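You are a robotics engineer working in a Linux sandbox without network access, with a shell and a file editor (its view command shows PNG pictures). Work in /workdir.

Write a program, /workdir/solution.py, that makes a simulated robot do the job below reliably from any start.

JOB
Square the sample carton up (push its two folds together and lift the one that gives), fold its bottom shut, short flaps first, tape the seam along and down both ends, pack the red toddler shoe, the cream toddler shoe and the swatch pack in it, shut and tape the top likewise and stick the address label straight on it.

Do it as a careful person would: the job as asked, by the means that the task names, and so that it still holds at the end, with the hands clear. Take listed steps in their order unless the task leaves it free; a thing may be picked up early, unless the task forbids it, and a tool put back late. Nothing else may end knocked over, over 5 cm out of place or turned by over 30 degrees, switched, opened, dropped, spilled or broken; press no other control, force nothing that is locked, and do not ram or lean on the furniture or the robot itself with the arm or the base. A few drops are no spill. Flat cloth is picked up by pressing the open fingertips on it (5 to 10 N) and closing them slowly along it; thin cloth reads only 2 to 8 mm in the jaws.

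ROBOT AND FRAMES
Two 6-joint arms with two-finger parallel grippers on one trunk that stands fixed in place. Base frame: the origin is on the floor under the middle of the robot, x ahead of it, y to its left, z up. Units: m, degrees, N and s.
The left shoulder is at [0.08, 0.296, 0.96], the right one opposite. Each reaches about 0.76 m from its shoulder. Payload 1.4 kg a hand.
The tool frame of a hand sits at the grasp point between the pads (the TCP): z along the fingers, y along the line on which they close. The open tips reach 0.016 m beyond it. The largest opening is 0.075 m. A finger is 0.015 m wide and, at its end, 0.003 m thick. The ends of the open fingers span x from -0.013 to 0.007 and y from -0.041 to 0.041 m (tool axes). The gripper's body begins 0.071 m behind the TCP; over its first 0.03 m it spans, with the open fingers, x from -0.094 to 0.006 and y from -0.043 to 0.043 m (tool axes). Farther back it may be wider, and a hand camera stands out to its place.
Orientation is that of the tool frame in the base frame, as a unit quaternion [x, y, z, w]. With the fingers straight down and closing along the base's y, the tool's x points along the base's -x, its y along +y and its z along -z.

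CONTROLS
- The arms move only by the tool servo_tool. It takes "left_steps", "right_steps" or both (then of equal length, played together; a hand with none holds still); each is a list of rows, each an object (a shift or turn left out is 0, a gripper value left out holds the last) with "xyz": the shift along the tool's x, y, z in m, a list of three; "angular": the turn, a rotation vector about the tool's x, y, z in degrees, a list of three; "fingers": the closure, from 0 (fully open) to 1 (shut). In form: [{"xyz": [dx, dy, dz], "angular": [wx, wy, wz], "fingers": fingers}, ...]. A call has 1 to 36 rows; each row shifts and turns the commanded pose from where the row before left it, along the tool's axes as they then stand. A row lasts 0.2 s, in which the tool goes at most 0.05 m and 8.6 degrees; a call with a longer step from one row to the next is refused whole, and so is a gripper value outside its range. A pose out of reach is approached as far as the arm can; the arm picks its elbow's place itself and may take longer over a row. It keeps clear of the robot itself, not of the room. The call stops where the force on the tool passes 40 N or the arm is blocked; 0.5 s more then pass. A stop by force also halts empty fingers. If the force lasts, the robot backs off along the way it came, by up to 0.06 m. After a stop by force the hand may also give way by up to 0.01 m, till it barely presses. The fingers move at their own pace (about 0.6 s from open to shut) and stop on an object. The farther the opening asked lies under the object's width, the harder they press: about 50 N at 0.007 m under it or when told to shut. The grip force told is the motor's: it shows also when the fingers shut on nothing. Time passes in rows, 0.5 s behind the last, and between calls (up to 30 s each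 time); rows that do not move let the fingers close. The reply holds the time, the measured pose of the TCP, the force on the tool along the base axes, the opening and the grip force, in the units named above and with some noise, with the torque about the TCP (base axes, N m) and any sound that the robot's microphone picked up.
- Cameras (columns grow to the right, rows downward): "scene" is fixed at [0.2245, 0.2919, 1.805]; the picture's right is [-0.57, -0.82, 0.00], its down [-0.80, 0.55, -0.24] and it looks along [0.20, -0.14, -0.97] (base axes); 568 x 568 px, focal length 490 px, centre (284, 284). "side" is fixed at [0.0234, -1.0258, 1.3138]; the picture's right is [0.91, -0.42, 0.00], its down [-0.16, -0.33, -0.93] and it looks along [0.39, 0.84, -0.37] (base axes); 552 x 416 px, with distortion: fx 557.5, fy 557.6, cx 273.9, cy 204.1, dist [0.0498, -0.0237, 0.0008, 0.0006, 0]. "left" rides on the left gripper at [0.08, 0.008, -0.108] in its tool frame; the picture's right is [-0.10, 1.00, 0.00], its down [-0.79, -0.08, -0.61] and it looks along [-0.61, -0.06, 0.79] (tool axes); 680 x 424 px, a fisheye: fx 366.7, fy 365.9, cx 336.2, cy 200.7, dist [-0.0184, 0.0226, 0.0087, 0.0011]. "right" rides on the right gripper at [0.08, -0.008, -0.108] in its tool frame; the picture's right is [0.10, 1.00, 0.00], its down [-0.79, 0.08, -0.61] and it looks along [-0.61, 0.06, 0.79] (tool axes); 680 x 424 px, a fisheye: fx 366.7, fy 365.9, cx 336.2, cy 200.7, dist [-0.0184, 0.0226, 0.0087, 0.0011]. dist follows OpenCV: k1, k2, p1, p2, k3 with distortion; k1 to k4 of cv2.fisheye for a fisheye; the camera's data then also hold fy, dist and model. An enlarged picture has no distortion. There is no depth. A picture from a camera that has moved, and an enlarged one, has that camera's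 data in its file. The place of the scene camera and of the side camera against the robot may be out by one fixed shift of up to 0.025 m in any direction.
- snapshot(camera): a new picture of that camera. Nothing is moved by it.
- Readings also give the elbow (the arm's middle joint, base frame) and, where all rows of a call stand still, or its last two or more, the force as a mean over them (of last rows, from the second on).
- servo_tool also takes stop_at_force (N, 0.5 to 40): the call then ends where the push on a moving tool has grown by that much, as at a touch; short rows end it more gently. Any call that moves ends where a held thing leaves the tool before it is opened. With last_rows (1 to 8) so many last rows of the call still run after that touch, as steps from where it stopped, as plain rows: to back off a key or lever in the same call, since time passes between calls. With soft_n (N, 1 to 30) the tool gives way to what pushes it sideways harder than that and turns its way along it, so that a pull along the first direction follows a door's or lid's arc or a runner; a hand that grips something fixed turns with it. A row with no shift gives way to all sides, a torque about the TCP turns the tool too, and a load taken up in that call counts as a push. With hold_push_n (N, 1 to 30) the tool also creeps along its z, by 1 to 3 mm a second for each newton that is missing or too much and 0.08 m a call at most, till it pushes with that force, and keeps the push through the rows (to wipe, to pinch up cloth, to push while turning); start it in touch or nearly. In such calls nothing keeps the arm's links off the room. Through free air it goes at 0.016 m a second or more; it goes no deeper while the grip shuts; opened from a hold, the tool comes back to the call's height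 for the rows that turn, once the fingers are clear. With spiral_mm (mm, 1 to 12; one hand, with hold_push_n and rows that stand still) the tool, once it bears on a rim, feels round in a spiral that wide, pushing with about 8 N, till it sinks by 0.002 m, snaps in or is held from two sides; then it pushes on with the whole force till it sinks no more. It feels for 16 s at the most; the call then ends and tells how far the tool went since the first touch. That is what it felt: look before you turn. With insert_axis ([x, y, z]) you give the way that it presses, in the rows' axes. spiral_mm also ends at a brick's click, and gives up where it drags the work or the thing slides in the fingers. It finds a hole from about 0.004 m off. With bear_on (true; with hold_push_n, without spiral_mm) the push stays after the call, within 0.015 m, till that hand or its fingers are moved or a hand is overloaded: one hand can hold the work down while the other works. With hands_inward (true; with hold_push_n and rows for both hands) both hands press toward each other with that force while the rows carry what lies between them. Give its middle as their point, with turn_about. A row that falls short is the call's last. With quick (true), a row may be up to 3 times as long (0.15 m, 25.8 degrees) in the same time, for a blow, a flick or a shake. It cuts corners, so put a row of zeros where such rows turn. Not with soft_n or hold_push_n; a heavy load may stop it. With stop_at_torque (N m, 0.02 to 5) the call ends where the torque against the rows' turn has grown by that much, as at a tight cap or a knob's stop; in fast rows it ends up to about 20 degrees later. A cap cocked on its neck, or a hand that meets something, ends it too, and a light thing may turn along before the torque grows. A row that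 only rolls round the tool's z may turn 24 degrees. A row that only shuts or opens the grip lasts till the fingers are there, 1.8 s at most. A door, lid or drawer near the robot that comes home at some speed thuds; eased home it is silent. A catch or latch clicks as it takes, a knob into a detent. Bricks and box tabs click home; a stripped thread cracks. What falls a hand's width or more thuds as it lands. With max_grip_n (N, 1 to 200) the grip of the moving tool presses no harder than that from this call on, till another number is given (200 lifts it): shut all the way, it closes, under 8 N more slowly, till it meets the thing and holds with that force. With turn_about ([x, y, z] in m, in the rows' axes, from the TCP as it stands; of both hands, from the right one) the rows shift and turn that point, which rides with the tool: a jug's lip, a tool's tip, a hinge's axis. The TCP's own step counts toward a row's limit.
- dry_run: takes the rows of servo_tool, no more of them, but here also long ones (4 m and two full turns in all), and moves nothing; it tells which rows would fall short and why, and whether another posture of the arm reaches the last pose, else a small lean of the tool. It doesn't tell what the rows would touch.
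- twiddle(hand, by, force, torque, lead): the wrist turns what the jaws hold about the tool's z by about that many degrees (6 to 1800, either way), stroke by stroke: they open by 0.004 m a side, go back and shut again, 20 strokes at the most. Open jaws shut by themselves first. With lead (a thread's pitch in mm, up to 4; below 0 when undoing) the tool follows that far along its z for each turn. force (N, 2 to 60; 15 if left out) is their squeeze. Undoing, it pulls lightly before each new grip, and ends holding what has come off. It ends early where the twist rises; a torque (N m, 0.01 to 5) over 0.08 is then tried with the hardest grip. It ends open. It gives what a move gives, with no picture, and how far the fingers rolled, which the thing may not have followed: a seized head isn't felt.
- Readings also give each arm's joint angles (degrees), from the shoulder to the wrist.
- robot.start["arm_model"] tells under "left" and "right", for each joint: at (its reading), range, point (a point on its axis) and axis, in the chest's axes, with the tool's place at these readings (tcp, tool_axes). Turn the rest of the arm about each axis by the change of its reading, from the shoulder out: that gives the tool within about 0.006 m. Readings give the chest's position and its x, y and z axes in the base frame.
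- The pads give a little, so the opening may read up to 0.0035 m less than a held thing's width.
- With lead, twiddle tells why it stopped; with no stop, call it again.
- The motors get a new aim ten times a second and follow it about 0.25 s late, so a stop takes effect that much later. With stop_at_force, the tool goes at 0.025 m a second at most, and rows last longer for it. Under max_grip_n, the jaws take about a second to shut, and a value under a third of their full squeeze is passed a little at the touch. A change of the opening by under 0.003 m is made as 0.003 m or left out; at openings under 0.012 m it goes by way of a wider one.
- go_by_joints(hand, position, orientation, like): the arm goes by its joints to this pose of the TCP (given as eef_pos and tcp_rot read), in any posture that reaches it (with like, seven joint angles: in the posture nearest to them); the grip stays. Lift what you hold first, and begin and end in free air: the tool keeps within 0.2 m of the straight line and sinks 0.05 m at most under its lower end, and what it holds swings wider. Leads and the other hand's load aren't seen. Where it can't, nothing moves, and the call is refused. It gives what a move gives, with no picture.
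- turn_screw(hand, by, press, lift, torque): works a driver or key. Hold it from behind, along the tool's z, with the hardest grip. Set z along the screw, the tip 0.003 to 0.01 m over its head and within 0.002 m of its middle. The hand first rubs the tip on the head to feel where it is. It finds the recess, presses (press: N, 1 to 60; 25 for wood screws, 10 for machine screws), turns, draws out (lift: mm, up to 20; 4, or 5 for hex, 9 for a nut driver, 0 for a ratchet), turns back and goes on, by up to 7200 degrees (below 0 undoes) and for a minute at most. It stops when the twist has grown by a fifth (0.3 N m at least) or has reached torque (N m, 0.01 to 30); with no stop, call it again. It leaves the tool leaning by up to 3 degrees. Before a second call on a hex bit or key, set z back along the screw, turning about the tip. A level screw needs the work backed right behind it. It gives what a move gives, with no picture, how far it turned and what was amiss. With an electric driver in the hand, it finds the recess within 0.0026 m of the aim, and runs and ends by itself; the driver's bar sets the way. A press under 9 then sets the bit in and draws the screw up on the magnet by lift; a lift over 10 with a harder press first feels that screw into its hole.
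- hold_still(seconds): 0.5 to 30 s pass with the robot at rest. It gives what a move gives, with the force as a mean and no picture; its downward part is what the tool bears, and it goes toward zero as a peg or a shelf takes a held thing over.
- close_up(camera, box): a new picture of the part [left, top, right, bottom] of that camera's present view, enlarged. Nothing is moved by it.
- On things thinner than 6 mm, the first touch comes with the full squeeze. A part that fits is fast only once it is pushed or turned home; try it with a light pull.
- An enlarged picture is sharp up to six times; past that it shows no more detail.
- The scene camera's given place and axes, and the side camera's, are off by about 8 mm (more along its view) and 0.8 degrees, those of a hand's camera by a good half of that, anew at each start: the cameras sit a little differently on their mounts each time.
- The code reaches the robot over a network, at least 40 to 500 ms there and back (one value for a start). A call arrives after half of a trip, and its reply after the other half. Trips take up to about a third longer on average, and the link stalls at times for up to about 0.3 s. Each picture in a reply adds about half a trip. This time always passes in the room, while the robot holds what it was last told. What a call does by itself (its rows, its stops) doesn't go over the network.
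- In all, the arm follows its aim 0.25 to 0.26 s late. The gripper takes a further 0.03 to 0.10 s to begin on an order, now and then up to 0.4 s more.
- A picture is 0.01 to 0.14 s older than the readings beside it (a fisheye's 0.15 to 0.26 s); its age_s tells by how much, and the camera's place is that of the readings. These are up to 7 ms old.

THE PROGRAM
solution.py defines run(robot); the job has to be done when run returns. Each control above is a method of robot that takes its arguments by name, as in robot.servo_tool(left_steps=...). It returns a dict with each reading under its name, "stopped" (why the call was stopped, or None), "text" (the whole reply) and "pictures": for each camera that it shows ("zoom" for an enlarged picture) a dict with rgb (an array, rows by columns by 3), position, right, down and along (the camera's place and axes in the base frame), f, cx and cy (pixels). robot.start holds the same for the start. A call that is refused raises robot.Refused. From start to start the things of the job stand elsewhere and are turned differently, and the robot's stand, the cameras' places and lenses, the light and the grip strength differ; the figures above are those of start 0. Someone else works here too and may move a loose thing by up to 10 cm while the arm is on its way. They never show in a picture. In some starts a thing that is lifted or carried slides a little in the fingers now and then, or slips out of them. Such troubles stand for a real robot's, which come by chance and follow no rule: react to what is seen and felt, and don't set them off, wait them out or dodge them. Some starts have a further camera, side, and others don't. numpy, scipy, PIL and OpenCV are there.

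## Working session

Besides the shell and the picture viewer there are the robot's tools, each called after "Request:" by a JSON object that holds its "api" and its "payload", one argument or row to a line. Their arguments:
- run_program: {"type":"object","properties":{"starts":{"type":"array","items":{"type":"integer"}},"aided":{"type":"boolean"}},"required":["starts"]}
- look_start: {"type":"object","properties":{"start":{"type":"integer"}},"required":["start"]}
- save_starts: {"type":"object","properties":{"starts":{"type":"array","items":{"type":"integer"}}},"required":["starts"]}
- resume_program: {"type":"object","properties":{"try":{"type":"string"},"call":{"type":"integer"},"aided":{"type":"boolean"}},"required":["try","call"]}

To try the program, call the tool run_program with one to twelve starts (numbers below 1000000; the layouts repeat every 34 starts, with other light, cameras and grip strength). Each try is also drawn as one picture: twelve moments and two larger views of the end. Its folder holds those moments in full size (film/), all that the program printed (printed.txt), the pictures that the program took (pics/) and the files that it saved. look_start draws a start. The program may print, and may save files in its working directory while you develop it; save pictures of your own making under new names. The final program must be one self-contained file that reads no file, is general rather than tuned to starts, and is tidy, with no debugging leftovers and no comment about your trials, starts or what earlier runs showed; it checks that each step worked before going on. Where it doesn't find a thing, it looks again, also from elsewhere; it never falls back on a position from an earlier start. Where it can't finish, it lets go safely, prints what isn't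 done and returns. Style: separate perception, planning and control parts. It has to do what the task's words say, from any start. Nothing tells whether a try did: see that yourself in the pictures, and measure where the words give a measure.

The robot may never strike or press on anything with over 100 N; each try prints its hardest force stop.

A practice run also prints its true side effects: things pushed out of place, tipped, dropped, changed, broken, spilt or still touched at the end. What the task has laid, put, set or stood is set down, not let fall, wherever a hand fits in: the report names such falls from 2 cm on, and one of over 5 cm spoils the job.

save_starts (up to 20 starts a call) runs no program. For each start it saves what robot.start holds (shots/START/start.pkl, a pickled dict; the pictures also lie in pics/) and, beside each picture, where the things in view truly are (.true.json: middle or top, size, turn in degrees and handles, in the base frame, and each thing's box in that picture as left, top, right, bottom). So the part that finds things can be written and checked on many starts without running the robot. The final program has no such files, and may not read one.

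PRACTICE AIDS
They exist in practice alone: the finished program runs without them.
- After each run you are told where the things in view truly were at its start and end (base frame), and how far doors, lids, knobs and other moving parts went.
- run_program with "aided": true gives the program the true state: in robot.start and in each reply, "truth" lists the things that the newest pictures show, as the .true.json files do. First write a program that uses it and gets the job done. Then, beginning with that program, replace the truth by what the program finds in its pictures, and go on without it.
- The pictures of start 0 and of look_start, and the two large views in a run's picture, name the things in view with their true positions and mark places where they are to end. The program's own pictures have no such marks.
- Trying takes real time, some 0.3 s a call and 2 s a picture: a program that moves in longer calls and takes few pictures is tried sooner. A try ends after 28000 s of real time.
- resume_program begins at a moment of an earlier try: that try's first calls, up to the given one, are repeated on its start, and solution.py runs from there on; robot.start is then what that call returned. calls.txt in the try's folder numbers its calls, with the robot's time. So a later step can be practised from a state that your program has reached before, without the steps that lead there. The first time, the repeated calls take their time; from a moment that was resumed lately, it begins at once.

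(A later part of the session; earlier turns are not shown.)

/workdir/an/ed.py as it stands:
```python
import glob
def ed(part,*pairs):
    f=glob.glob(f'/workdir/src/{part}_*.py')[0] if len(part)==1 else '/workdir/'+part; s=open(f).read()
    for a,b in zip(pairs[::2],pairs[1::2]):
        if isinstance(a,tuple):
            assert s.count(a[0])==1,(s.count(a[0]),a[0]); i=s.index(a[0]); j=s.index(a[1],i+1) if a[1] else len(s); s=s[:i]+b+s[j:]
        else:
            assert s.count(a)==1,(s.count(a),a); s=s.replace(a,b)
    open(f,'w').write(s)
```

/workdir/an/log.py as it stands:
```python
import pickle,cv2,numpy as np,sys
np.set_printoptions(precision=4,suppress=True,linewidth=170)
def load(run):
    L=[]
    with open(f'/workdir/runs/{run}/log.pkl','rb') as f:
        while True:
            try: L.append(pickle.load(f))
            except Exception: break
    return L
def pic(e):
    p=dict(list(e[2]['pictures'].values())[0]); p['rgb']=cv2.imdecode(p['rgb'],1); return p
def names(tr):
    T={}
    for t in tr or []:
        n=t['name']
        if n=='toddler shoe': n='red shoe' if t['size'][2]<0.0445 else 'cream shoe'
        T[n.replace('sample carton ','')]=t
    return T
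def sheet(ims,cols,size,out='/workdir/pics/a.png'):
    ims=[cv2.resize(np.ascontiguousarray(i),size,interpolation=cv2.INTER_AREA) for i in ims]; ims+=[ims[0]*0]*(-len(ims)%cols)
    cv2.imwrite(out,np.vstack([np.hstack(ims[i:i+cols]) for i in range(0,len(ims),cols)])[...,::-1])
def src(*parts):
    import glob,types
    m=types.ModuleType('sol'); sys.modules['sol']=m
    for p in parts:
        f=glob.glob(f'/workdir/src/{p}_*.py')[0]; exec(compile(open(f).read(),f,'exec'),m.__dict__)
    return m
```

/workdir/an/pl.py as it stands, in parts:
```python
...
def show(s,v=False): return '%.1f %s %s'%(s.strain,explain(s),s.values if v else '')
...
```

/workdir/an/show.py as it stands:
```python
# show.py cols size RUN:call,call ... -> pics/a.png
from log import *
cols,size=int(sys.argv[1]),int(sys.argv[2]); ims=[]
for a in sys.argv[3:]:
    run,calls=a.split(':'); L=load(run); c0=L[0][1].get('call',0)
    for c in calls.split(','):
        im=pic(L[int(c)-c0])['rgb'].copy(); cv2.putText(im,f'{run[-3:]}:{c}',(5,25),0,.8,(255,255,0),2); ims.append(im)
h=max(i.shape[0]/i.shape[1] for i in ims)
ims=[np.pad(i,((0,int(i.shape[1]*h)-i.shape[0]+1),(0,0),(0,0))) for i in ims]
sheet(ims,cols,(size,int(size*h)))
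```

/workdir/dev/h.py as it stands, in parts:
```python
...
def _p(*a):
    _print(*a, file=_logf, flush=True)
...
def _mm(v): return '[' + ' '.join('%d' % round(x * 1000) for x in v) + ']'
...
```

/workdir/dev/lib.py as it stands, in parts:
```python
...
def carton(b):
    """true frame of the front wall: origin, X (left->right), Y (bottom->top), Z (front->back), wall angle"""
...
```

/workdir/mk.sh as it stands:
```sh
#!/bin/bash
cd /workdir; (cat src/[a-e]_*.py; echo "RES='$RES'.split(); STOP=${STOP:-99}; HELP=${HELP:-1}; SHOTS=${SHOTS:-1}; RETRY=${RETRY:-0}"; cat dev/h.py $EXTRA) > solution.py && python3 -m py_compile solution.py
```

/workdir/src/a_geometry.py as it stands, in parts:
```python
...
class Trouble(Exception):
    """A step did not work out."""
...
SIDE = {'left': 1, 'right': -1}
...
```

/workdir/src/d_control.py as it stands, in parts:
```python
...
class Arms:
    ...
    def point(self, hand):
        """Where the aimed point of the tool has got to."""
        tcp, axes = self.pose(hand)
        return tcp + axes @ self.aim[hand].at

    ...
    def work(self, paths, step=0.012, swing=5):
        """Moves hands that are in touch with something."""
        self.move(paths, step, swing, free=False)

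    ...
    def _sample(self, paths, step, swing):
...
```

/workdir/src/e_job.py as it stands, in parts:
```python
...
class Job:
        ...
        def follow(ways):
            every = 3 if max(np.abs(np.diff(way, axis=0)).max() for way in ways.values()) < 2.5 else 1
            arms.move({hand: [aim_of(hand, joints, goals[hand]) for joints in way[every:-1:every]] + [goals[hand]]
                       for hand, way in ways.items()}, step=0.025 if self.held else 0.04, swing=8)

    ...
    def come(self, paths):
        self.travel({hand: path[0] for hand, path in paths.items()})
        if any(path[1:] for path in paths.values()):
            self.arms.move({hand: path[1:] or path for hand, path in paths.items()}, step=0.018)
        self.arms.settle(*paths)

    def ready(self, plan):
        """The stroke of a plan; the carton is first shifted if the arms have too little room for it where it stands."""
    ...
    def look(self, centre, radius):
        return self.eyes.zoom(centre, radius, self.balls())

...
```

Request:
{"api": "run_program", "payload": {
  "starts": [39,46,37,34,41,48],
  "aided": true
}}

```text
start 39: the program ran to its end; ended at 245 s after 95 calls; force stops 0; side effects: none; picture: runs/039_start39/film.png
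truly, at the start (base frame, m): toddler shoe middle [0.395, 0.424, 0.762], turned 2.0 degrees; sample carton inside top [0.439, -0.04, 0.828], turned -91.0 degrees; toddler shoe middle [0.384, 0.321, 0.763], turned 11.0 degrees; swatch pack middle [0.578, 0.352, 0.752], turned 60.0 degrees; address label middle [0.439, -0.43, 0.815], turned -91.0 degrees; sample carton front bottom flap middle [0.389, -0.038, 0.742], turned to 0.0 degrees (shut 90.0, open 0.0); sample carton left bottom flap middle [0.394, -0.003, 0.749], turned to 0.0 degrees (shut 90.0, open 0.0); sample carton back bottom flap middle [0.385, -0.208, 0.752], turned to 0.0 degrees (shut 90.0, open 0.0); sample carton right bottom flap middle [0.388, -0.243, 0.745], turned to -0.0 degrees (shut 90.0, open 0.0); sample carton left wall middle [0.484, -0.006, 0.749], turned to 2.0 degrees (shut 90.0, open 0.0); sample carton back wall middle [0.479, -0.211, 0.752], turned to 178.0 degrees (shut 90.0, open 0.0); sample carton right wall middle [0.478, -0.246, 0.745], turned to 2.0 degrees (shut 90.0, open 0.0); sample carton front top flap middle [0.577, -0.043, 0.742], turned to 0.0 degrees (shut 90.0, open 0.0); sample carton left top flap middle [0.574, -0.008, 0.749], turned to 0.0 degrees (shut 90.0, open 0.0); sample carton back top flap middle [0.573, -0.213, 0.752], turned to 0.0 degrees (shut 90.0, open 0.0); red tape gun middle [0.502, 0.148, 0.769], turned 9.0 degrees
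truly, at the end (base frame, m): sample carton middle [0.496, -0.003, 0.742], turned -102.0 degrees; toddler shoe middle [0.395, 0.424, 0.762], turned 2.0 degrees; sample carton inside top [0.453, 0.007, 0.829], turned -102.0 degrees; toddler shoe middle [0.384, 0.321, 0.763], turned 11.0 degrees; swatch pack middle [0.578, 0.352, 0.752], turned 60.0 degrees; address label middle [0.439, -0.43, 0.815], turned -91.0 degrees; sample carton left bottom flap middle [0.416, 0.052, 0.76], turned to 0.7 degrees (shut 90.0, open 0.0); sample carton front bottom flap middle [0.405, 0.018, 0.742], turned to -0.0 degrees (shut 90.0, open 0.0); sample carton right bottom flap middle [0.365, -0.182, 0.757], turned to 0.1 degrees (shut 90.0, open 0.0); sample carton right wall middle [0.453, -0.202, 0.757], turned to 10.3 degrees (shut 90.0, open 0.0); sample carton back bottom flap middle [0.369, -0.146, 0.776], turned to 0.3 degrees (shut 90.0, open 0.0); sample carton left wall middle [0.504, 0.033, 0.761], turned to 10.3 degrees (shut 90.0, open 0.0); sample carton back wall middle [0.461, -0.166, 0.776], turned to 169.7 degrees (shut 90.0, open 0.0); label feeder middle [0.465, -0.43, 0.777], turned -91.0 degrees; red tape gun middle [0.51, 0.165, 0.77], turned 15.0 degrees; sample carton right top flap middle [0.541, -0.221, 0.757], turned to 0.1 degrees (shut 90.0, open 0.0)
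truly, parts that move: sample carton front bottom flap turns from 90 (shut) to 0 (open) degrees: 0 at the start, 0 to 0.1 on the way, -0 at the end; sample carton left bottom flap turns from 90 (shut) to 0 (open) degrees: 0 at the start, 0 to 1.6 on the way, 0.7 at the end; sample carton back bottom flap turns from 90 (shut) to 0 (open) degrees: 0 at the start, 0 to 1.6 on the way, 0.3 at the end; sample carton right bottom flap turns from 90 (shut) to 0 (open) degrees: -0 at the start, -0.1 to 0.6 on the way, 0.1 at the end; sample carton left wall turns from 90 (shut) to 0 (open) degrees: 2 at the start, 2 to 135 on the way, 10.3 at the end; sample carton back wall turns from 90 (shut) to 0 (open) degrees: 178 at the start, 45 to 178 on the way, 169.7 at the end; sample carton right wall turns from 90 (shut) to 0 (open) degrees: 2 at the start, 2 to 135 on the way, 10.3 at the end; sample carton front top flap turns from 90 (shut) to 0 (open) degrees: 0 at the start, 0 to 0.4 on the way, 0.4 at the end
Trying again: the carton did not turn over.
Trying again: the carton did not turn over.
Trying again: the carton did not turn over.
FAILED 2 stand it bottom up Trouble('the carton did not turn over')

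start 46: the program ran to its end; ended at 874 s after 359 calls; force stops 0; side effects: none; picture: runs/039_start46/film.png
truly, at the start (base frame, m): sample carton middle [0.399, -0.018, 0.742], turned -79.0 degrees; toddler shoe middle [0.435, 0.33, 0.762], turned 5.0 degrees; sample carton inside top [0.356, -0.027, 0.828], turned -79.0 degrees; toddler shoe middle [0.308, 0.409, 0.763], turned 174.0 degrees; swatch pack middle [0.657, 0.311, 0.752], turned 22.0 degrees; address label middle [0.512, -0.409, 0.815], turned -92.0 degrees; red tape gun middle [0.428, 0.179, 0.769], turned 13.0 degrees; sample carton front bottom flap middle [0.307, -0.036, 0.742], turned to 0.0 degrees (shut 90.0, open 0.0); sample carton left bottom flap middle [0.304, -0.001, 0.749], turned to 0.0 degrees (shut 90.0, open 0.0); sample carton back bottom flap middle [0.34, -0.203, 0.752], turned to 0.0 degrees (shut 90.0, open 0.0); sample carton left wall middle [0.393, 0.016, 0.749], turned to 2.0 degrees (shut 90.0, open 0.0); sample carton back wall middle [0.432, -0.185, 0.752], turned to 178.0 degrees (shut 90.0, open 0.0); sample carton front top flap middle [0.492, -0.001, 0.742], turned to 0.0 degrees (shut 90.0, open 0.0); sample carton left top flap middle [0.481, 0.033, 0.749], turned to 0.0 degrees (shut 90.0, open 0.0); sample carton back top flap middle [0.524, -0.167, 0.752], turned to 0.0 degrees (shut 90.0, open 0.0); label feeder middle [0.538, -0.41, 0.777], turned -92.0 degrees
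truly, at the end (base frame, m): sample carton middle [0.503, -0.121, 0.792], turned -90.0 degrees; toddler shoe middle [0.447, -0.201, 0.819], turned -83.0 degrees; sample carton inside top [0.416, -0.121, 0.748], turned -90.0 degrees; toddler shoe middle [0.308, 0.409, 0.763], turned 174.0 degrees; swatch pack middle [0.417, -0.042, 0.76], turned 90.0 degrees; address label middle [0.512, -0.409, 0.815], turned -92.0 degrees; red tape gun middle [0.428, 0.172, 0.769], turned 12.0 degrees; sample carton left wall middle [0.416, 0.001, 0.792], turned to 89.9 degrees (shut 90.0, open 0.0); sample carton left top flap middle [0.416, 0.0, 0.882], turned to 0.8 degrees (shut 90.0, open 0.0)
truly, parts that move: sample carton front bottom flap turns from 90 (shut) to 0 (open) degrees: 0 at the start, -1.4 to 90.5 on the way, 90.2 at the end; sample carton left bottom flap turns from 90 (shut) to 0 (open) degrees: 0 at the start, 0 to 151.1 on the way, 90 at the end; sample carton back bottom flap turns from 90 (shut) to 0 (open) degrees: 0 at the start, -1.4 to 90.4 on the way, 90.2 at the end; sample carton left wall turns from 90 (shut) to 0 (open) degrees: 2 at the start, 2 to 135 on the way, 89.9 at the end; sample carton back wall turns from 90 (shut) to 0 (open) degrees: 178 at the start, 45 to 178 on the way, 90.1 at the end; sample carton front top flap turns from 90 (shut) to 0 (open) degrees: 0 at the start, -0.8 to 4.5 on the way, 1.3 at the end; sample carton left top flap turns from 90 (shut) to 0 (open) degrees: 0 at the start, -1.5 to 0.8 on the way, 0.8 at the end; sample carton back top flap turns from 90 (shut) to 0 (open) degrees: 0 at the start, -3.3 to 0.9 on the way, -0.5 at the end
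Trying again: stopped in row 5 (left hand): the held thing left the tool; the commanded pose is now the measured one.
Trying again: the fingers missed the red shoe.
Trying again: left hand out of reach, approached as far as the arm can: row 4 (row 4: the arm would meet the robot's body; short by 0.007 m and 0.0 degrees).
Trying again: left hand out of reach, approached as far as the arm can: row 4 (row 4: the arm would meet the robot's body; short by 0.003 m and 0.0 degrees).
Trying again: left hand out of reach, approached as far as the arm can: row 4 (row 4: the arm would meet the robot's body; short by 0.006 m and 0.0 degrees).
FAILED 11 pack the cream shoe Blocked("left hand out of reach, approached as far as the arm can: row 4 (row 4: the arm would meet the robot's body; short by 0.003 m and 0.0 degrees)")

start 37: the program ran to its end; ended at 600 s after 225 calls; force stops 2, the hardest at 42 N; side effects: parcel back is still touched; parcel left is still touched; picture: runs/039_start37/film.png
truly, at the start (base frame, m): toddler shoe middle [0.345, 0.248, 0.762], turned -1.0 degrees; sample carton inside top [0.494, -0.042, 0.828], turned -179.0 degrees; toddler shoe middle [0.402, 0.392, 0.763], turned -99.0 degrees; swatch pack middle [0.49, 0.267, 0.752], turned -94.0 degrees; address label middle [0.343, -0.448, 0.815], turned -93.0 degrees; label feeder middle [0.369, -0.45, 0.777], turned -93.0 degrees; red tape gun middle [0.423, 0.127, 0.769], turned 7.0 degrees; sample carton back bottom flap middle [0.324, 0.005, 0.752], turned to 0.0 degrees (shut 90.0, open 0.0); sample carton back wall middle [0.325, -0.088, 0.752], turned to 178.0 degrees (shut 90.0, open 0.0); sample carton front bottom flap middle [0.494, 0.007, 0.742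], turned to 0.0 degrees (shut 90.0, open 0.0); sample carton left bottom flap middle [0.529, 0.004, 0.749], turned to 0.0 degrees (shut 90.0, open 0.0); sample carton back top flap middle [0.326, -0.182, 0.752], turned to 0.0 degrees (shut 90.0, open 0.0); sample carton right top flap middle [0.291, -0.179, 0.745], turned to -0.0 degrees (shut 90.0, open 0.0); sample carton left wall middle [0.53, -0.086, 0.749], turned to 2.0 degrees (shut 90.0, open 0.0); sample carton front top flap middle [0.496, -0.18, 0.742], turned to 0.0 degrees (shut 90.0, open 0.0); sample carton left top flap middle [0.531, -0.176, 0.749], turned to 0.0 degrees (shut 90.0, open 0.0)
truly, at the end (base frame, m): sample carton middle [0.445, 0.034, 0.746], turned -95.0 degrees; toddler shoe middle [0.344, 0.25, 0.762], turned 2.0 degrees; sample carton inside top [0.401, 0.036, 0.833], turned -95.0 degrees; toddler shoe middle [0.402, 0.392, 0.763], turned -99.0 degrees; swatch pack middle [0.499, 0.288, 0.752], turned -106.0 degrees; address label middle [0.343, -0.448, 0.815], turned -93.0 degrees; sample carton left wall middle [0.449, 0.069, 0.754], turned to 2.0 degrees (shut 90.0, open 0.0); sample carton back wall middle [0.43, -0.135, 0.75], turned to 178.0 degrees (shut 90.0, open 0.0); sample carton left top flap middle [0.538, 0.061, 0.754], turned to 0.0 degrees (shut 90.0, open 0.0); sample carton front top flap middle [0.539, 0.026, 0.746], turned to 0.1 degrees (shut 90.0, open 0.0); sample carton right top flap middle [0.516, -0.178, 0.742], turned to 0.0 degrees (shut 90.0, open 0.0); sample carton right bottom flap middle [0.337, -0.161, 0.742], turned to 0.0 degrees (shut 90.0, open 0.0); sample carton left bottom flap middle [0.359, 0.077, 0.754], turned to 0.3 degrees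 (shut 90.0, open 0.0); sample carton front bottom flap middle [0.352, 0.043, 0.746], turned to -0.1 degrees (shut 90.0, open 0.0); sample carton back top flap middle [0.523, -0.144, 0.75], turned to 0.3 degrees (shut 90.0, open 0.0); sample carton back bottom flap middle [0.336, -0.126, 0.75], turned to 0.3 degrees (shut 90.0, open 0.0)
truly, parts that move: sample carton back bottom flap turns from 90 (shut) to 0 (open) degrees: 0 at the start, 0 to 2.7 on the way, 0.3 at the end; sample carton back wall turns from 90 (shut) to 0 (open) degrees: 178 at the start, 45 to 178 on the way, 178 at the end; sample carton front bottom flap turns from 90 (shut) to 0 (open) degrees: 0 at the start, -0.1 to 0.4 on the way, -0.1 at the end; sample carton left bottom flap turns from 90 (shut) to 0 (open) degrees: 0 at the start, 0 to 0.5 on the way, 0.3 at the end; sample carton back top flap turns from 90 (shut) to 0 (open) degrees: 0 at the start, 0 to 0.6 on the way, 0.3 at the end; sample carton right top flap turns from 90 (shut) to 0 (open) degrees: -0 at the start, -0.1 to -0 on the way, 0 at the end; sample carton left wall turns from 90 (shut) to 0 (open) degrees: 2 at the start, 2 to 135 on the way, 2 at the end; sample carton front top flap turns from 90 (shut) to 0 (open) degrees: 0 at the start, 0 to 0.3 on the way, 0.1 at the end
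Trying again: the carton did not turn over.
Trying again: the carton did not turn over.
Trying again: the carton did not turn over.
Trying again: the carton does not go where it is needed.
Trying again: the carton does not go where it is needed.
Trying again: stopped in row 4 (right hand): the force on the tool passed its limit at 42 N (the readings are from after the stop); the commanded pose is now the measured one.
FAILED 2 stand it bottom up Blocked('stopped in row 6 (right hand): the force on the tool passed its limit at 42 N (the readings are from after the stop); the commanded pose is now the measured one')

start 34: the program ran to its end; ended at 1781 s after 777 calls; force stops 0; side effects: none; picture: runs/039_start34/film.png
truly, at the start (base frame, m): toddler shoe middle [0.398, 0.37, 0.762], turned 8.0 degrees; sample carton inside top [0.455, 0.069, 0.828], turned -84.0 degrees; toddler shoe middle [0.404, 0.509, 0.763], turned 98.0 degrees; swatch pack middle [0.49, 0.474, 0.752], turned -108.0 degrees; address label middle [0.504, -0.318, 0.815], turned -84.0 degrees; sample carton back bottom flap middle [0.423, -0.105, 0.752], turned to 0.0 degrees (shut 90.0, open 0.0); sample carton front bottom flap middle [0.406, 0.064, 0.742], turned to 0.0 degrees (shut 90.0, open 0.0); sample carton left bottom flap middle [0.406, 0.099, 0.749], turned to 0.0 degrees (shut 90.0, open 0.0); sample carton right bottom flap middle [0.431, -0.14, 0.745], turned to -0.0 degrees (shut 90.0, open 0.0); sample carton back wall middle [0.516, -0.096, 0.752], turned to 178.0 degrees (shut 90.0, open 0.0); sample carton left wall middle [0.495, 0.108, 0.749], turned to 2.0 degrees (shut 90.0, open 0.0); sample carton back top flap middle [0.61, -0.086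, 0.752], turned to 0.0 degrees (shut 90.0, open 0.0); sample carton front top flap middle [0.592, 0.083, 0.742], turned to 0.0 degrees (shut 90.0, open 0.0); sample carton left top flap middle [0.585, 0.117, 0.749], turned to 0.0 degrees (shut 90.0, open 0.0); sample carton right top flap middle [0.609, -0.121, 0.745], turned to -0.0 degrees (shut 90.0, open 0.0); label feeder middle [0.53, -0.316, 0.777], turned -84.0 degrees
truly, at the end (base frame, m): sample carton middle [0.34, -0.054, 0.876], turned -35.0 degrees; toddler shoe middle [0.398, 0.37, 0.762], turned 8.0 degrees; sample carton inside top [0.39, 0.017, 0.921], turned -35.0 degrees; toddler shoe middle [0.404, 0.509, 0.763], turned 98.0 degrees; swatch pack middle [0.49, 0.474, 0.752], turned -108.0 degrees; address label middle [0.504, -0.318, 0.815], turned -84.0 degrees; sample carton front bottom flap middle [0.34, -0.054, 0.97], turned to -0.0 degrees (shut 90.0, open 0.0); sample carton back bottom flap middle [0.512, -0.041, 0.97], turned to -0.8 degrees (shut 90.0, open 0.0); sample carton back wall middle [0.512, -0.041, 0.876], turned to 141.4 degrees (shut 90.0, open 0.0); sample carton left bottom flap middle [0.328, 0.023, 0.966], turned to 1.3 degrees (shut 90.0, open 0.0); sample carton left wall middle [0.328, 0.024, 0.876], turned to 38.6 degrees (shut 90.0, open 0.0); sample carton right bottom flap middle [0.524, -0.118, 0.966], turned to 1.1 degrees (shut 90.0, open 0.0); sample carton front top flap middle [0.34, -0.054, 0.783], turned to 0.2 degrees (shut 90.0, open 0.0); sample carton right wall middle [0.524, -0.119, 0.876], turned to 38.6 degrees (shut 90.0, open 0.0); sample carton back top flap middle [0.512, -0.042, 0.783], turned to 0.5 degrees (shut 90.0, open 0.0); sample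 carton left top flap middle [0.328, 0.024, 0.787], turned to 0.0 degrees (shut 90.0, open 0.0)
truly, parts that move: sample carton back bottom flap turns from 90 (shut) to 0 (open) degrees: 0 at the start, -2 to 0.1 on the way, -0.8 at the end; sample carton front bottom flap turns from 90 (shut) to 0 (open) degrees: 0 at the start, -1.9 to 0.2 on the way, -0 at the end; sample carton left bottom flap turns from 90 (shut) to 0 (open) degrees: 0 at the start, 0 to 2.3 on the way, 1.3 at the end; sample carton right bottom flap turns from 90 (shut) to 0 (open) degrees: -0 at the start, -0 to 1.4 on the way, 1.1 at the end; sample carton back wall turns from 90 (shut) to 0 (open) degrees: 178 at the start, 45 to 178 on the way, 141.4 at the end; sample carton left wall turns from 90 (shut) to 0 (open) degrees: 2 at the start, 2 to 135 on the way, 38.6 at the end; sample carton back top flap turns from 90 (shut) to 0 (open) degrees: 0 at the start, -9.2 to 0.8 on the way, 0.5 at the end; sample carton front top flap turns from 90 (shut) to 0 (open) degrees: 0 at the start, -14.2 to 0.3 on the way, 0.2 at the end
Trying again: a flap does not go down.
Trying again: the carton does not go where it is needed.
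Trying again: the carton does not go where it is needed.
Trying again: the carton does not go where it is needed.
Trying again: the carton does not go where it is needed.
Trying again: the carton does not go where it is needed.
Trying again: the carton does not go where it is needed.
Trying again: the carton does not go where it is needed.
Trying again: the carton does not go where it is needed.
Trying again: the carton does not go where it is needed.
Trying again: the carton does not go where it is needed.
Trying again: the carton does not go where it is needed.
FAILED 3 fold the short bottom flaps Trouble('the carton does not go where it is needed')

start 41: the program ran to its end; ended at 1123 s after 447 calls; force stops 0; side effects: none; picture: runs/039_start41/film.png
truly, at the start (base frame, m): toddler shoe middle [0.395, 0.512, 0.762], turned -162.0 degrees; sample carton inside top [0.405, 0.054, 0.828], turned -84.0 degrees; toddler shoe middle [0.423, 0.388, 0.763], turned -142.0 degrees; swatch pack middle [0.622, 0.432, 0.752], turned -39.0 degrees; address label middle [0.586, -0.396, 0.815], turned -77.0 degrees; sample carton front bottom flap middle [0.356, 0.049, 0.742], turned to 0.0 degrees (shut 90.0, open 0.0); sample carton back bottom flap middle [0.373, -0.12, 0.752], turned to 0.0 degrees (shut 90.0, open 0.0); sample carton left bottom flap middle [0.356, 0.084, 0.749], turned to 0.0 degrees (shut 90.0, open 0.0); sample carton right bottom flap middle [0.38, -0.155, 0.745], turned to -0.0 degrees (shut 90.0, open 0.0); sample carton back wall middle [0.466, -0.111, 0.752], turned to 178.0 degrees (shut 90.0, open 0.0); sample carton left wall middle [0.446, 0.093, 0.749], turned to 2.0 degrees (shut 90.0, open 0.0); sample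 carton right wall middle [0.47, -0.146, 0.745], turned to 2.0 degrees (shut 90.0, open 0.0); red tape gun middle [0.495, 0.226, 0.769], turned 16.0 degrees; sample carton front top flap middle [0.543, 0.068, 0.742], turned to 0.0 degrees (shut 90.0, open 0.0); sample carton left top flap middle [0.535, 0.102, 0.749], turned to 0.0 degrees (shut 90.0, open 0.0); sample carton back top flap middle [0.559, -0.101, 0.752], turned to 0.0 degrees (shut 90.0, open 0.0)
truly, at the end (base frame, m): sample carton middle [0.527, -0.072, 0.792], turned -88.0 degrees; toddler shoe middle [0.474, -0.101, 0.768], turned 87.0 degrees; sample carton inside top [0.44, -0.075, 0.748], turned -88.0 degrees; toddler shoe middle [0.411, -0.113, 0.768], turned 87.0 degrees; swatch pack middle [0.437, -0.004, 0.76], turned 91.0 degrees; address label middle [0.586, -0.396, 0.815], turned -77.0 degrees
truly, parts that move: sample carton front bottom flap turns from 90 (shut) to 0 (open) degrees: 0 at the start, 0 to 90.4 on the way, 90.2 at the end; sample carton back bottom flap turns from 90 (shut) to 0 (open) degrees: 0 at the start, 0 to 90.3 on the way, 90.2 at the end; sample carton left bottom flap turns from 90 (shut) to 0 (open) degrees: 0 at the start, 0 to 146.3 on the way, 89.9 at the end; sample carton right bottom flap turns from 90 (shut) to 0 (open) degrees: -0 at the start, -0 to 153 on the way, 89.9 at the end; sample carton back wall turns from 90 (shut) to 0 (open) degrees: 178 at the start, 45 to 178 on the way, 88.9 at the end; sample carton left wall turns from 90 (shut) to 0 (open) degrees: 2 at the start, 2 to 135 on the way, 91.1 at the end; sample carton right wall turns from 90 (shut) to 0 (open) degrees: 2 at the start, 2 to 135 on the way, 91.1 at the end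; sample carton front top flap turns from 90 (shut) to 0 (open) degrees: 0 at the start, 0 to 3.2 on the way, 1.4 at the end
Trying again: the carton does not go where it is needed.
Trying again: the carton does not go where it is needed.
solution.py:2132: UserWarning: Optimal rotation is not uniquely or poorly defined for the given sets of vectors.
  A = np.array(A); B = np.array(B); R, e = Rotation.align_vectors(B - B.mean(0), A - A.mean(0)); R = R.as_matrix()
Trying again: the carton is not as it should be.
FAILED 12 fold the short top flaps Trouble('the carton is not as it should be')

start 48: the program ran to its end; ended at 647 s after 213 calls; force stops 0; side effects: none; picture: runs/039_start48/film.png
truly, at the start (base frame, m): toddler shoe middle [0.439, 0.289, 0.762], turned -5.0 degrees; sample carton inside top [0.427, -0.017, 0.828], turned -97.0 degrees; toddler shoe middle [0.571, 0.35, 0.763], turned 166.0 degrees; swatch pack middle [0.427, 0.465, 0.752], turned 52.0 degrees; address label middle [0.39, -0.406, 0.815], turned -97.0 degrees; label feeder middle [0.415, -0.409, 0.777], turned -97.0 degrees; sample carton right bottom flap middle [0.358, -0.215, 0.745], turned to -0.0 degrees (shut 90.0, open 0.0); sample carton back bottom flap middle [0.358, -0.18, 0.752], turned to 0.0 degrees (shut 90.0, open 0.0); sample carton back wall middle [0.451, -0.191, 0.752], turned to 178.0 degrees (shut 90.0, open 0.0); cream jar middle [0.246, -0.786, 0.763], turned -97.0 degrees; sample carton back top flap middle [0.544, -0.203, 0.752], turned to 0.0 degrees (shut 90.0, open 0.0); buffing brush middle [0.318, -0.83, 0.761], turned -93.0 degrees
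truly, at the end (base frame, m): sample carton middle [0.29, -0.081, 0.876], turned -104.0 degrees; toddler shoe middle [0.439, 0.289, 0.762], turned -5.0 degrees; sample carton inside top [0.374, -0.102, 0.921], turned -104.0 degrees; toddler shoe middle [0.571, 0.35, 0.763], turned 166.0 degrees; swatch pack middle [0.427, 0.465, 0.752], turned 52.0 degrees; address label middle [0.39, -0.406, 0.815], turned -97.0 degrees; sample carton front bottom flap middle [0.332, -0.091, 0.927], turned to 90.4 degrees (shut 90.0, open 0.0); sample carton right bottom flap middle [0.355, -0.175, 0.918], turned to 96.4 degrees (shut 90.0, open 0.0); sample carton right wall middle [0.346, -0.217, 0.876], turned to 92.1 degrees (shut 90.0, open 0.0); sample carton front top flap middle [0.291, -0.081, 0.783], turned to 0.7 degrees (shut 90.0, open 0.0); sample carton back bottom flap middle [0.418, -0.106, 0.927], turned to 90.2 degrees (shut 90.0, open 0.0); sample carton right top flap middle [0.346, -0.217, 0.787], turned to -0.0 degrees (shut 90.0, open 0.0); sample carton left bottom flap middle [0.396, -0.022, 0.918], turned to 97.1 degrees (shut 90.0, open 0.0); sample carton left wall middle [0.405, 0.02, 0.876], turned to 92.1 degrees (shut 90.0, open 0.0); sample carton back wall middle [0.46, -0.117, 0.876], turned to 87.9 degrees (shut 90.0, open 0.0); label feeder middle [0.415, -0.409, 0.777], turned -97.0 degrees
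truly, parts that move: sample carton right bottom flap turns from 90 (shut) to 0 (open) degrees: -0 at the start, -0 to 158 on the way, 96.4 at the end; sample carton back bottom flap turns from 90 (shut) to 0 (open) degrees: 0 at the start, 0 to 90.4 on the way, 90.2 at the end; sample carton back wall turns from 90 (shut) to 0 (open) degrees: 178 at the start, 45 to 178 on the way, 87.9 at the end; sample carton back top flap turns from 90 (shut) to 0 (open) degrees: 0 at the start, 0 to 4.9 on the way, 0.2 at the end; sample carton left bottom flap turns from 90 (shut) to 0 (open) degrees: 0 at the start, 0 to 158.9 on the way, 97.1 at the end; sample carton front bottom flap turns from 90 (shut) to 0 (open) degrees: 0 at the start, 0 to 90.4 on the way, 90.4 at the end; sample carton left wall turns from 90 (shut) to 0 (open) degrees: 2 at the start, 2 to 135 on the way, 92.1 at the end; sample carton left top flap turns from 90 (shut) to 0 (open) degrees: 0 at the start, 0 to 0 on the way, 0 at the end
Trying again: the tape does not cover the seam.
solution.py:2132: UserWarning: Optimal rotation is not uniquely or poorly defined for the given sets of vectors.
  A = np.array(A); B = np.array(B); R, e = Rotation.align_vectors(B - B.mean(0), A - A.mean(0)); R = R.as_matrix()
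Trying again: right hand out of reach, approached as far as the arm can: row 5 (row 5: the arm would meet the robot's body; short by 0.015 m and 4.0 degrees).
Trying again: right hand out of reach, approached as far as the arm can: row 4 (row 4: the arm would meet the robot's body; short by 0.006 m and 2.0 degrees).
Trying again: right hand out of reach, approached as far as the arm can: row 4 (row 4: the arm would meet the robot's body; short by 0.007 m and 2.0 degrees).
Trying again: right hand out of reach, approached as far as the arm can: row 4 (row 4: the arm would meet the robot's body; short by 0.005 m and 1.0 degrees).
Trying again: right hand out of reach, approached as far as the arm can: row 4 (row 4: the arm would meet the robot's body; short by 0.006 m and 2.0 degrees).
Trying again: right hand out of reach, approached as far as the arm can: row 4 (row 4: the arm would meet the robot's body; short by 0.006 m and 2.0 degrees).
Trying again: right hand out of reach, approached as far as the arm can: row 4 (row 4: the arm would meet the robot's body; short by 0.005 m and 1.0 degrees).
Trying again: right hand out of reach, approached as far as the arm can: row 4 (row 4: the arm would meet the robot's body; short by 0.006 m and 2.0 degrees).
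Trying again: right hand out of reach, approached as far as the arm can: row 4 (row 4: the arm would meet the robot's body; short by 0.005 m and 1.0 degrees).
Trying again: right hand out of reach, approached as far as the arm can: row 4 (row 4: the arm would meet the robot's body; short by 0.004 m and 1.0 degrees).
Trying again: right hand out of reach, approached as far as the arm can: row 4 (row 4: the arm would meet the robot's body; short by 0.005 m and 1.0 degrees).
FAILED 5 tape the bottom Blocked("right hand out of reach, approached as far as the arm can: row 4 (row 4: the arm would meet the robot's body; short by 0.005 m and 1.0 degrees)")
```

```bash
cd /workdir && cat > t.sh <<'E'
#!/bin/bash
# t.sh NNN S from to [regex]: compact trace between two calls
awk -v a=$3 -v b=$4 '{if($1+0>0)c=$1+0; if($1=="pic")c=$2+0} c>=a&&c<=b' /workdir/runs/$1_start$2/trace.txt | grep -v '^ *[0-9]* *[0-9]*s settle' | grep -E "${5:-.}" | sed -E 's/follow.travel/f/; s/tape_left_half/T/; s/stand_aside/aside/; s/\.tries//; s/ +/ /g; s/^ ?([0-9]+) [0-9]+s/\1/; s/ [bt]:[-01,]*( |$)/ /g; s/ [bt]:[-01,]*( |$)/ /g; s/close_up scene|snapshot//' | cut -c1-170
E
chmod +x t.sh; ./t.sh 039 39 48 72; echo; ./t.sh 039 37 50 76 'handle|SEE|!!|GO|PLAN'; echo; ./t.sh 039 34 50 72 'handle|SEE|!!|GO|fold'
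```

```text
48 square.OVERBEND.GO r[0 -1 -1] c[482 -92 828] h-89 t0 w93 
 pic 49 
 SEE carton 0.5s [488 -89] -90.1 err [5 3] -0.2 shear 4 
=== 2 stand it bottom up (call 49, real 147s)
 PLAN strain 0.21
50 f.come l[2 -2 8] r[1 4 5] c[482 -92 828] h-89 t0 w93 
51 come.handle l[1 -2 0] r[3 -1 1] c[482 -92 828] h-89 t0 w93 
54 handle.SQUEEZE l[3 5 -4]f11 r[3 -3 -1]f11 c[483 -90 829] h-90 t0 w89 
55 handle.WORK l[11 31 -26]f11 r[-9 -30 -24]f11 c[456 -67 815] h-92 t0 w56 
56 handle.EASE l[0 -1 -2] r[-4 1 -4] c[456 -73 810] h-92 t0 w50 
57 handle.GO l[0 0 4] r[-4 3 0] c[456 -73 810] h-92 t0 w51 
 pic 58 
 SEE carton 0.4s [461 -70] -92.8 err [5 3] -0.2 shear -37 
!! Trying again: the carton did not turn over.
59 draw_back.let_go l[0 3 -5] r[0 0 -2] c[456 -73 810] h-92 t0 w51 
60 f.aside l[-1 0 0] r[-1 0 -3] 
 pic 61 
 SEE carton 0.1s [461 -70] -92.8 shear -37 
 PLAN strain 0.06
62 f.come l[1 1 -3] r[3 -2 2] c[456 -73 810] h-92 t0 w51 
63 come.handle l[4 -1 5] r[2 -2 3] c[455 -100 771] h-92 t0 w18 
66 handle.SQUEEZE l[24 40 -16]f10 r[21 -37 -7]f10 c[459 -80 775] h-97 t0 w21 
67 handle.WORK l[9 37 -28]f11 r[-7 -35 -25]f11 c[460 -73 790] h-97 t0 w32 
68 handle.EASE l[1 0 -3] r[-3 0 -7] c[460 -73 790] h-97 t0 w32 
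69 handle.GO l[0 1 1] r[-2 2 -1] c[460 -73 790] h-97 t0 w32 
 pic 70 
 SEE carton 0.3s [465 -69] -97.8 err [5 4] -0.3 shear -55 
!! Trying again: the carton did not turn over.
71 draw_back.let_go l[2 0 -1] r[-4 1 -2] c[460 -73 790] h-97 t0 w32 
72 f.aside l[1 0 -1] r[-3 3 -4] 

52 square.OVERBEND.GO r[2 0 -1] c[424 -144 828] h-115 t0 w94 
 SEE carton 0.5s [429 -139] -115.4 err [4 5] 0.2 shear 2 
 PLAN strain 0.23
55 come.handle l[1 -2 -4] r[6 -3 7] c[424 -145 828] h-115 t0 w93 
58 handle.SQUEEZE l[1 -1 1]f11 r[1 0 3]f11 c[428 -141 829] h-116 t0 w90 
59 handle.WORK l[11 41 -39]f10 r[2 -29 -45]f10 c[422 -104 824] h-111 t0 w71 b:0,0,0,2 
60 handle.EASE l[3 -1 -2] r[3 -1 -6] c[421 -118 807] h-109 t0 w48 
61 handle.GO l[3 -1 5] r[1 2 3] c[421 -116 809] h-109 t0 w50 
 SEE carton 0.6s [425 -113] -109.8 err [3 3] -0.2 shear -39 
!! Trying again: the carton did not turn over.
 SEE carton 0.1s [424 -114] -109.7 err [4 2] -0.3 shear -39 
 PLAN strain 0.14
67 come.handle l[1 -3 3] r[2 -1 1] c[413 -139 771] h-109 t0 w18 
69 handle.SQUEEZE l[32 43 -18]f11 r[-2 -29 -20]f11 c[426 -123 777] h-114 t0 w23 
70 handle.WORK l[4 36 -20]f11 r[-12 -28 -23]f11 c[427 -120 782] h-114 t0 w26 
71 handle.EASE l[1 -1 5] r[-2 1 -4] c[427 -120 782] h-114 t0 w26 
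72 handle.GO l[0 0 3] r[-1 1 -1] c[427 -120 782] h-114 t0 w26 
 SEE carton 0.3s [431 -117] -114.9 err [4 3] -0.0 shear -63 
!! Trying again: the carton did not turn over.
 SEE carton 0.2s [430 -117] -114.9 err [3 3] -0.3 shear -62 
 PLAN strain 0.52

50 square.OVERBEND.GO r[0 1 6] c[511 17 828] h-84 t0 w93 
 SEE carton 0.6s [510 8] -86.1 err [-2 -8] -1.1 shear 4 
53 come.handle l[1 0 3] r[2 0 -1] c[511 16 828] h-84 t0 w93 
55 handle.SQUEEZE l[-3 6 -10]f11 r[1 -4 -5]f11 c[512 15 829] h-84 t0 w89 
56 handle.WORK l[5 5 -9]f11 r[-7 -3 -4]f11 c[413 -36 877] h-83 t-89 w81 
57 handle.EASE l[1 0 0] r[-3 -1 -5] c[416 -36 876] h-82 t-89 w82 
58 handle.GO l[0 0 -1] r[-2 0 1] c[416 -36 876] h-82 t-89 w82 
 SEE carton 0.5s [414 -43] -83.5 err [-2 -7] -0.7 shear -9 
=== 3 fold the short bottom flaps (call 59, real 167s)
61 come.fold l[1 1 -2] r[0 -1 1] c[416 -36 876] h-82 t-89 w82 
63 fold.WORK l[8 9 -40]f4 r[2 -19 -43]f4 c[406 -37 875] h-6 t-88 w3 b:2,1,-1,-2 t:0,-,-14,-9 
!! Trying again: a flap does not go down.
 SEE carton 0.3s [402 -114] -21.5 shear -46 
68 come.handle l[1 -2 0] r[0 -1 -1] c[405 -108 876] h-20 t-89 w42 
69 handle.SQUEEZE l[19 27 -12]f7 r[-16 -18 -15]f7 c[404 -110 877] h-19 t-89 w42 
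70 handle.WORK l[37 24 -9]f7 r[-31 -19 -32]f7 c[419 -82 876] h-20 t-89 w30 
71 handle.EASE l[0 2 -5] r[1 0 -1] c[419 -80 876] h-22 t-89 w38 
72 handle.GO l[0 1 -6] r[1 0 -3] c[419 -80 876] h-22 t-89 w38 
```

```bash
cd /workdir
cat > dev/x1.py <<'E'
def _fine(job):
    arms = job.arms; r = arms.robot
    st = job.ready(partial(plan_short_flaps, bend=152)); job.come(st.phases['come'])
    fine = arms._sample({h: p[:3] for h, p in st.phases['work'].items()}, 0.006, 5)
    for i in range(1, len(fine['left'])):
        arms.work({h: [p[i]] for h, p in fine.items()})
        _p('     tips', [_mm(arms.point(h)) for h in SIDE], [_mm(r.T[k + ' bottom flap']['centre']) for k in SIDE])
        if i % 2: job.look(job.carton.middle, .25)
    raise Trouble('end')
Job.fold_short_flaps = lambda job, b: _fine(job)
E
RES="039_start34 59" EXTRA=dev/x1.py ./mk.sh
```

```text
(no output)
```

Request:
{"api": "resume_program", "payload": {
  "try": "039_start34",
  "call": 59,
  "aided": true
}}

```text
start 34: the program ran to its end; ended at 164 s after 22 calls; force stops 0; side effects: parcel left bottom is still touched; parcel right bottom is still touched; picture: runs/040_start34/film.png
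truly, at the start (base frame, m): toddler shoe middle [0.398, 0.37, 0.762], turned 8.0 degrees; sample carton inside top [0.455, 0.069, 0.828], turned -84.0 degrees; toddler shoe middle [0.404, 0.509, 0.763], turned 98.0 degrees; swatch pack middle [0.49, 0.474, 0.752], turned -108.0 degrees; address label middle [0.504, -0.318, 0.815], turned -84.0 degrees; sample carton back bottom flap middle [0.423, -0.105, 0.752], turned to 0.0 degrees (shut 90.0, open 0.0); sample carton front bottom flap middle [0.406, 0.064, 0.742], turned to 0.0 degrees (shut 90.0, open 0.0); sample carton left bottom flap middle [0.406, 0.099, 0.749], turned to 0.0 degrees (shut 90.0, open 0.0); sample carton right bottom flap middle [0.431, -0.14, 0.745], turned to -0.0 degrees (shut 90.0, open 0.0); sample carton back wall middle [0.516, -0.096, 0.752], turned to 178.0 degrees (shut 90.0, open 0.0); sample carton left wall middle [0.495, 0.108, 0.749], turned to 2.0 degrees (shut 90.0, open 0.0); sample carton back top flap middle [0.61, -0.086, 0.752], turned to 0.0 degrees (shut 90.0, open 0.0); sample carton front top flap middle [0.592, 0.083, 0.742], turned to 0.0 degrees (shut 90.0, open 0.0); sample carton left top flap middle [0.585, 0.117, 0.749], turned to 0.0 degrees (shut 90.0, open 0.0); sample carton right top flap middle [0.609, -0.121, 0.745], turned to -0.0 degrees (shut 90.0, open 0.0); label feeder middle [0.53, -0.316, 0.777], turned -84.0 degrees
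truly, at the end (base frame, m): sample carton middle [0.348, -0.055, 0.876], turned -27.0 degrees; toddler shoe middle [0.398, 0.37, 0.762], turned 8.0 degrees; sample carton inside top [0.388, 0.022, 0.921], turned -27.0 degrees; toddler shoe middle [0.404, 0.509, 0.763], turned 98.0 degrees; swatch pack middle [0.49, 0.474, 0.752], turned -108.0 degrees; address label middle [0.504, -0.318, 0.815], turned -84.0 degrees; sample carton left bottom flap middle [0.325, 0.023, 0.966], turned to 3.3 degrees (shut 90.0, open 0.0); sample carton front bottom flap middle [0.348, -0.055, 0.97], turned to -0.9 degrees (shut 90.0, open 0.0); sample carton right bottom flap middle [0.538, -0.087, 0.966], turned to 3.3 degrees (shut 90.0, open 0.0); sample carton left wall middle [0.325, 0.025, 0.876], turned to 41.6 degrees (shut 90.0, open 0.0); sample carton back bottom flap middle [0.515, -0.009, 0.97], turned to -0.8 degrees (shut 90.0, open 0.0); sample carton right wall middle [0.539, -0.09, 0.876], turned to 41.6 degrees (shut 90.0, open 0.0); sample carton back wall middle [0.515, -0.01, 0.876], turned to 138.4 degrees (shut 90.0, open 0.0); sample carton left top flap middle [0.325, 0.025, 0.787], turned to -0.0 degrees (shut 90.0, open 0.0); sample carton front top flap middle [0.349, -0.054, 0.783], turned to 0.5 degrees (shut 90.0, open 0.0); sample carton right top flap middle [0.539, -0.09, 0.787], turned to -0.0 degrees (shut 90.0, open 0.0)
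truly, parts that move: sample carton back bottom flap turns from 90 (shut) to 0 (open) degrees: 0 at the start, -0.8 to 0.1 on the way, -0.8 at the end; sample carton front bottom flap turns from 90 (shut) to 0 (open) degrees: 0 at the start, -0.9 to 0.2 on the way, -0.9 at the end; sample carton left bottom flap turns from 90 (shut) to 0 (open) degrees: 0 at the start, 0 to 5.6 on the way, 3.3 at the end; sample carton right bottom flap turns from 90 (shut) to 0 (open) degrees: -0 at the start, -0 to 5.2 on the way, 3.3 at the end; sample carton back wall turns from 90 (shut) to 0 (open) degrees: 178 at the start, 45 to 178 on the way, 138.4 at the end; sample carton left wall turns from 90 (shut) to 0 (open) degrees: 2 at the start, 2 to 135 on the way, 41.6 at the end; sample carton back top flap turns from 90 (shut) to 0 (open) degrees: 0 at the start, 0 to 0.4 on the way, 0.4 at the end; sample carton front top flap turns from 90 (shut) to 0 (open) degrees: 0 at the start, 0 to 1 on the way, 0.5 at the end
FAILED 3 fold the short bottom flaps Trouble('end')
```

```bash
cd /workdir && ./t.sh 040 34 0 999 | grep -v pic; cd an; python3 show.py 3 500 040_start34:$(grep pic ../runs/040_start34/trace.txt | awk '{print $2}' | paste -sd,)
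```

```text
=== 3 fold the short bottom flaps (call 59, real 0s)
 PLAN strain 0.04
60 f.come l[-1 0 -1] r[-2 0 -3] c[416 -36 876] h-82 t-89 w82 
61 come l[2 0 -2] r[1 -1 2] c[416 -36 876] h-82 t-89 w82 
63 l[0 1 0] r[1 -1 1] c[416 -36 876] h-82 t-89 w82 
 tips ['[398 95 976]', '[429 -181 976]'] ['[401 85 966]', '[431 -156 966]']
65 l[0 -2 0] r[-2 1 1] c[416 -36 876] h-82 t-89 w82 
 tips ['[399 93 976]', '[431 -178 975]'] ['[401 85 966]', '[431 -156 966]']
66 l[0 -3 1] r[-1 1 2] c[416 -35 876] h-76 t-89 w82 
 tips ['[399 88 975]', '[430 -173 974]'] ['[389 82 966]', '[444 -154 966]']
68 l[1 -5 2] r[-3 4 2] c[416 -36 876] h-75 t-89 w81 b:2,2,0,0 
 tips ['[398 85 974]', '[431 -170 974]'] ['[386 80 966]', '[447 -152 966]']
69 l[1 -7 3]f0 r[-3 5 2]f0 c[416 -36 876] h-75 t-89 w81 b:5,5,0,0 
 tips ['[399 83 973]', '[431 -167 974]'] ['[386 78 966]', '[446 -150 966]']
71 l[2 -5 2]f0 r[-2 4 3]f0 c[421 -36 876] h-61 t-89 w68 b:4,4,0,0 
 tips ['[399 76 973]', '[429 -162 973]'] ['[364 68 966]', '[477 -140 966]']
72 l[4 -2 3]f0 r[-2 1 2]f0 c[417 -35 876] h-52 t-89 w60 b:4,3,0,0 
 tips ['[397 69 972]', '[429 -154 973]'] ['[345 59 966]', '[490 -130 966]']
74 l[4 0 1]f1 r[-1 -3 0]f1 c[426 -33 876] h-44 t-89 w53 b:2,3,0,0 
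 tips ['[398 63 973]', '[427 -145 974]'] ['[340 51 966]', '[511 -117 966]']
75 l[3 2 2]f1 r[0 -3 0]f1 c[427 -33 876] h-37 t-89 w51 b:2,3,0,0 
 tips ['[399 57 970]', '[426 -142 973]'] ['[331 39 966]', '[522 -105 966]']
77 l[2 2 2]f1 r[1 -4 0]f1 c[428 -33 876] h-33 t-89 w47 b:2,3,0,0 
 tips ['[401 52 969]', '[424 -137 971]'] ['[328 33 966]', '[529 -98 966]']
78 l[4 3 1]f2 r[1 -4 1]f2 c[431 -32 876] h-29 t-89 w44 b:2,3,0,0 
 tips ['[399 48 968]', '[423 -133 968]'] ['[326 27 966]', '[535 -89 966]']
80 l[4 4 1]f2 r[-1 -5 1]f2 c[432 -33 876] h-27 t-89 w41 b:3,3,0,0 
 tips ['[400 43 966]', '[425 -128 966]'] ['[325 23 966]', '[538 -87 966]']
TROUBLE end
!! FAILED 3 fold the short bottom flaps Trouble('end')
```

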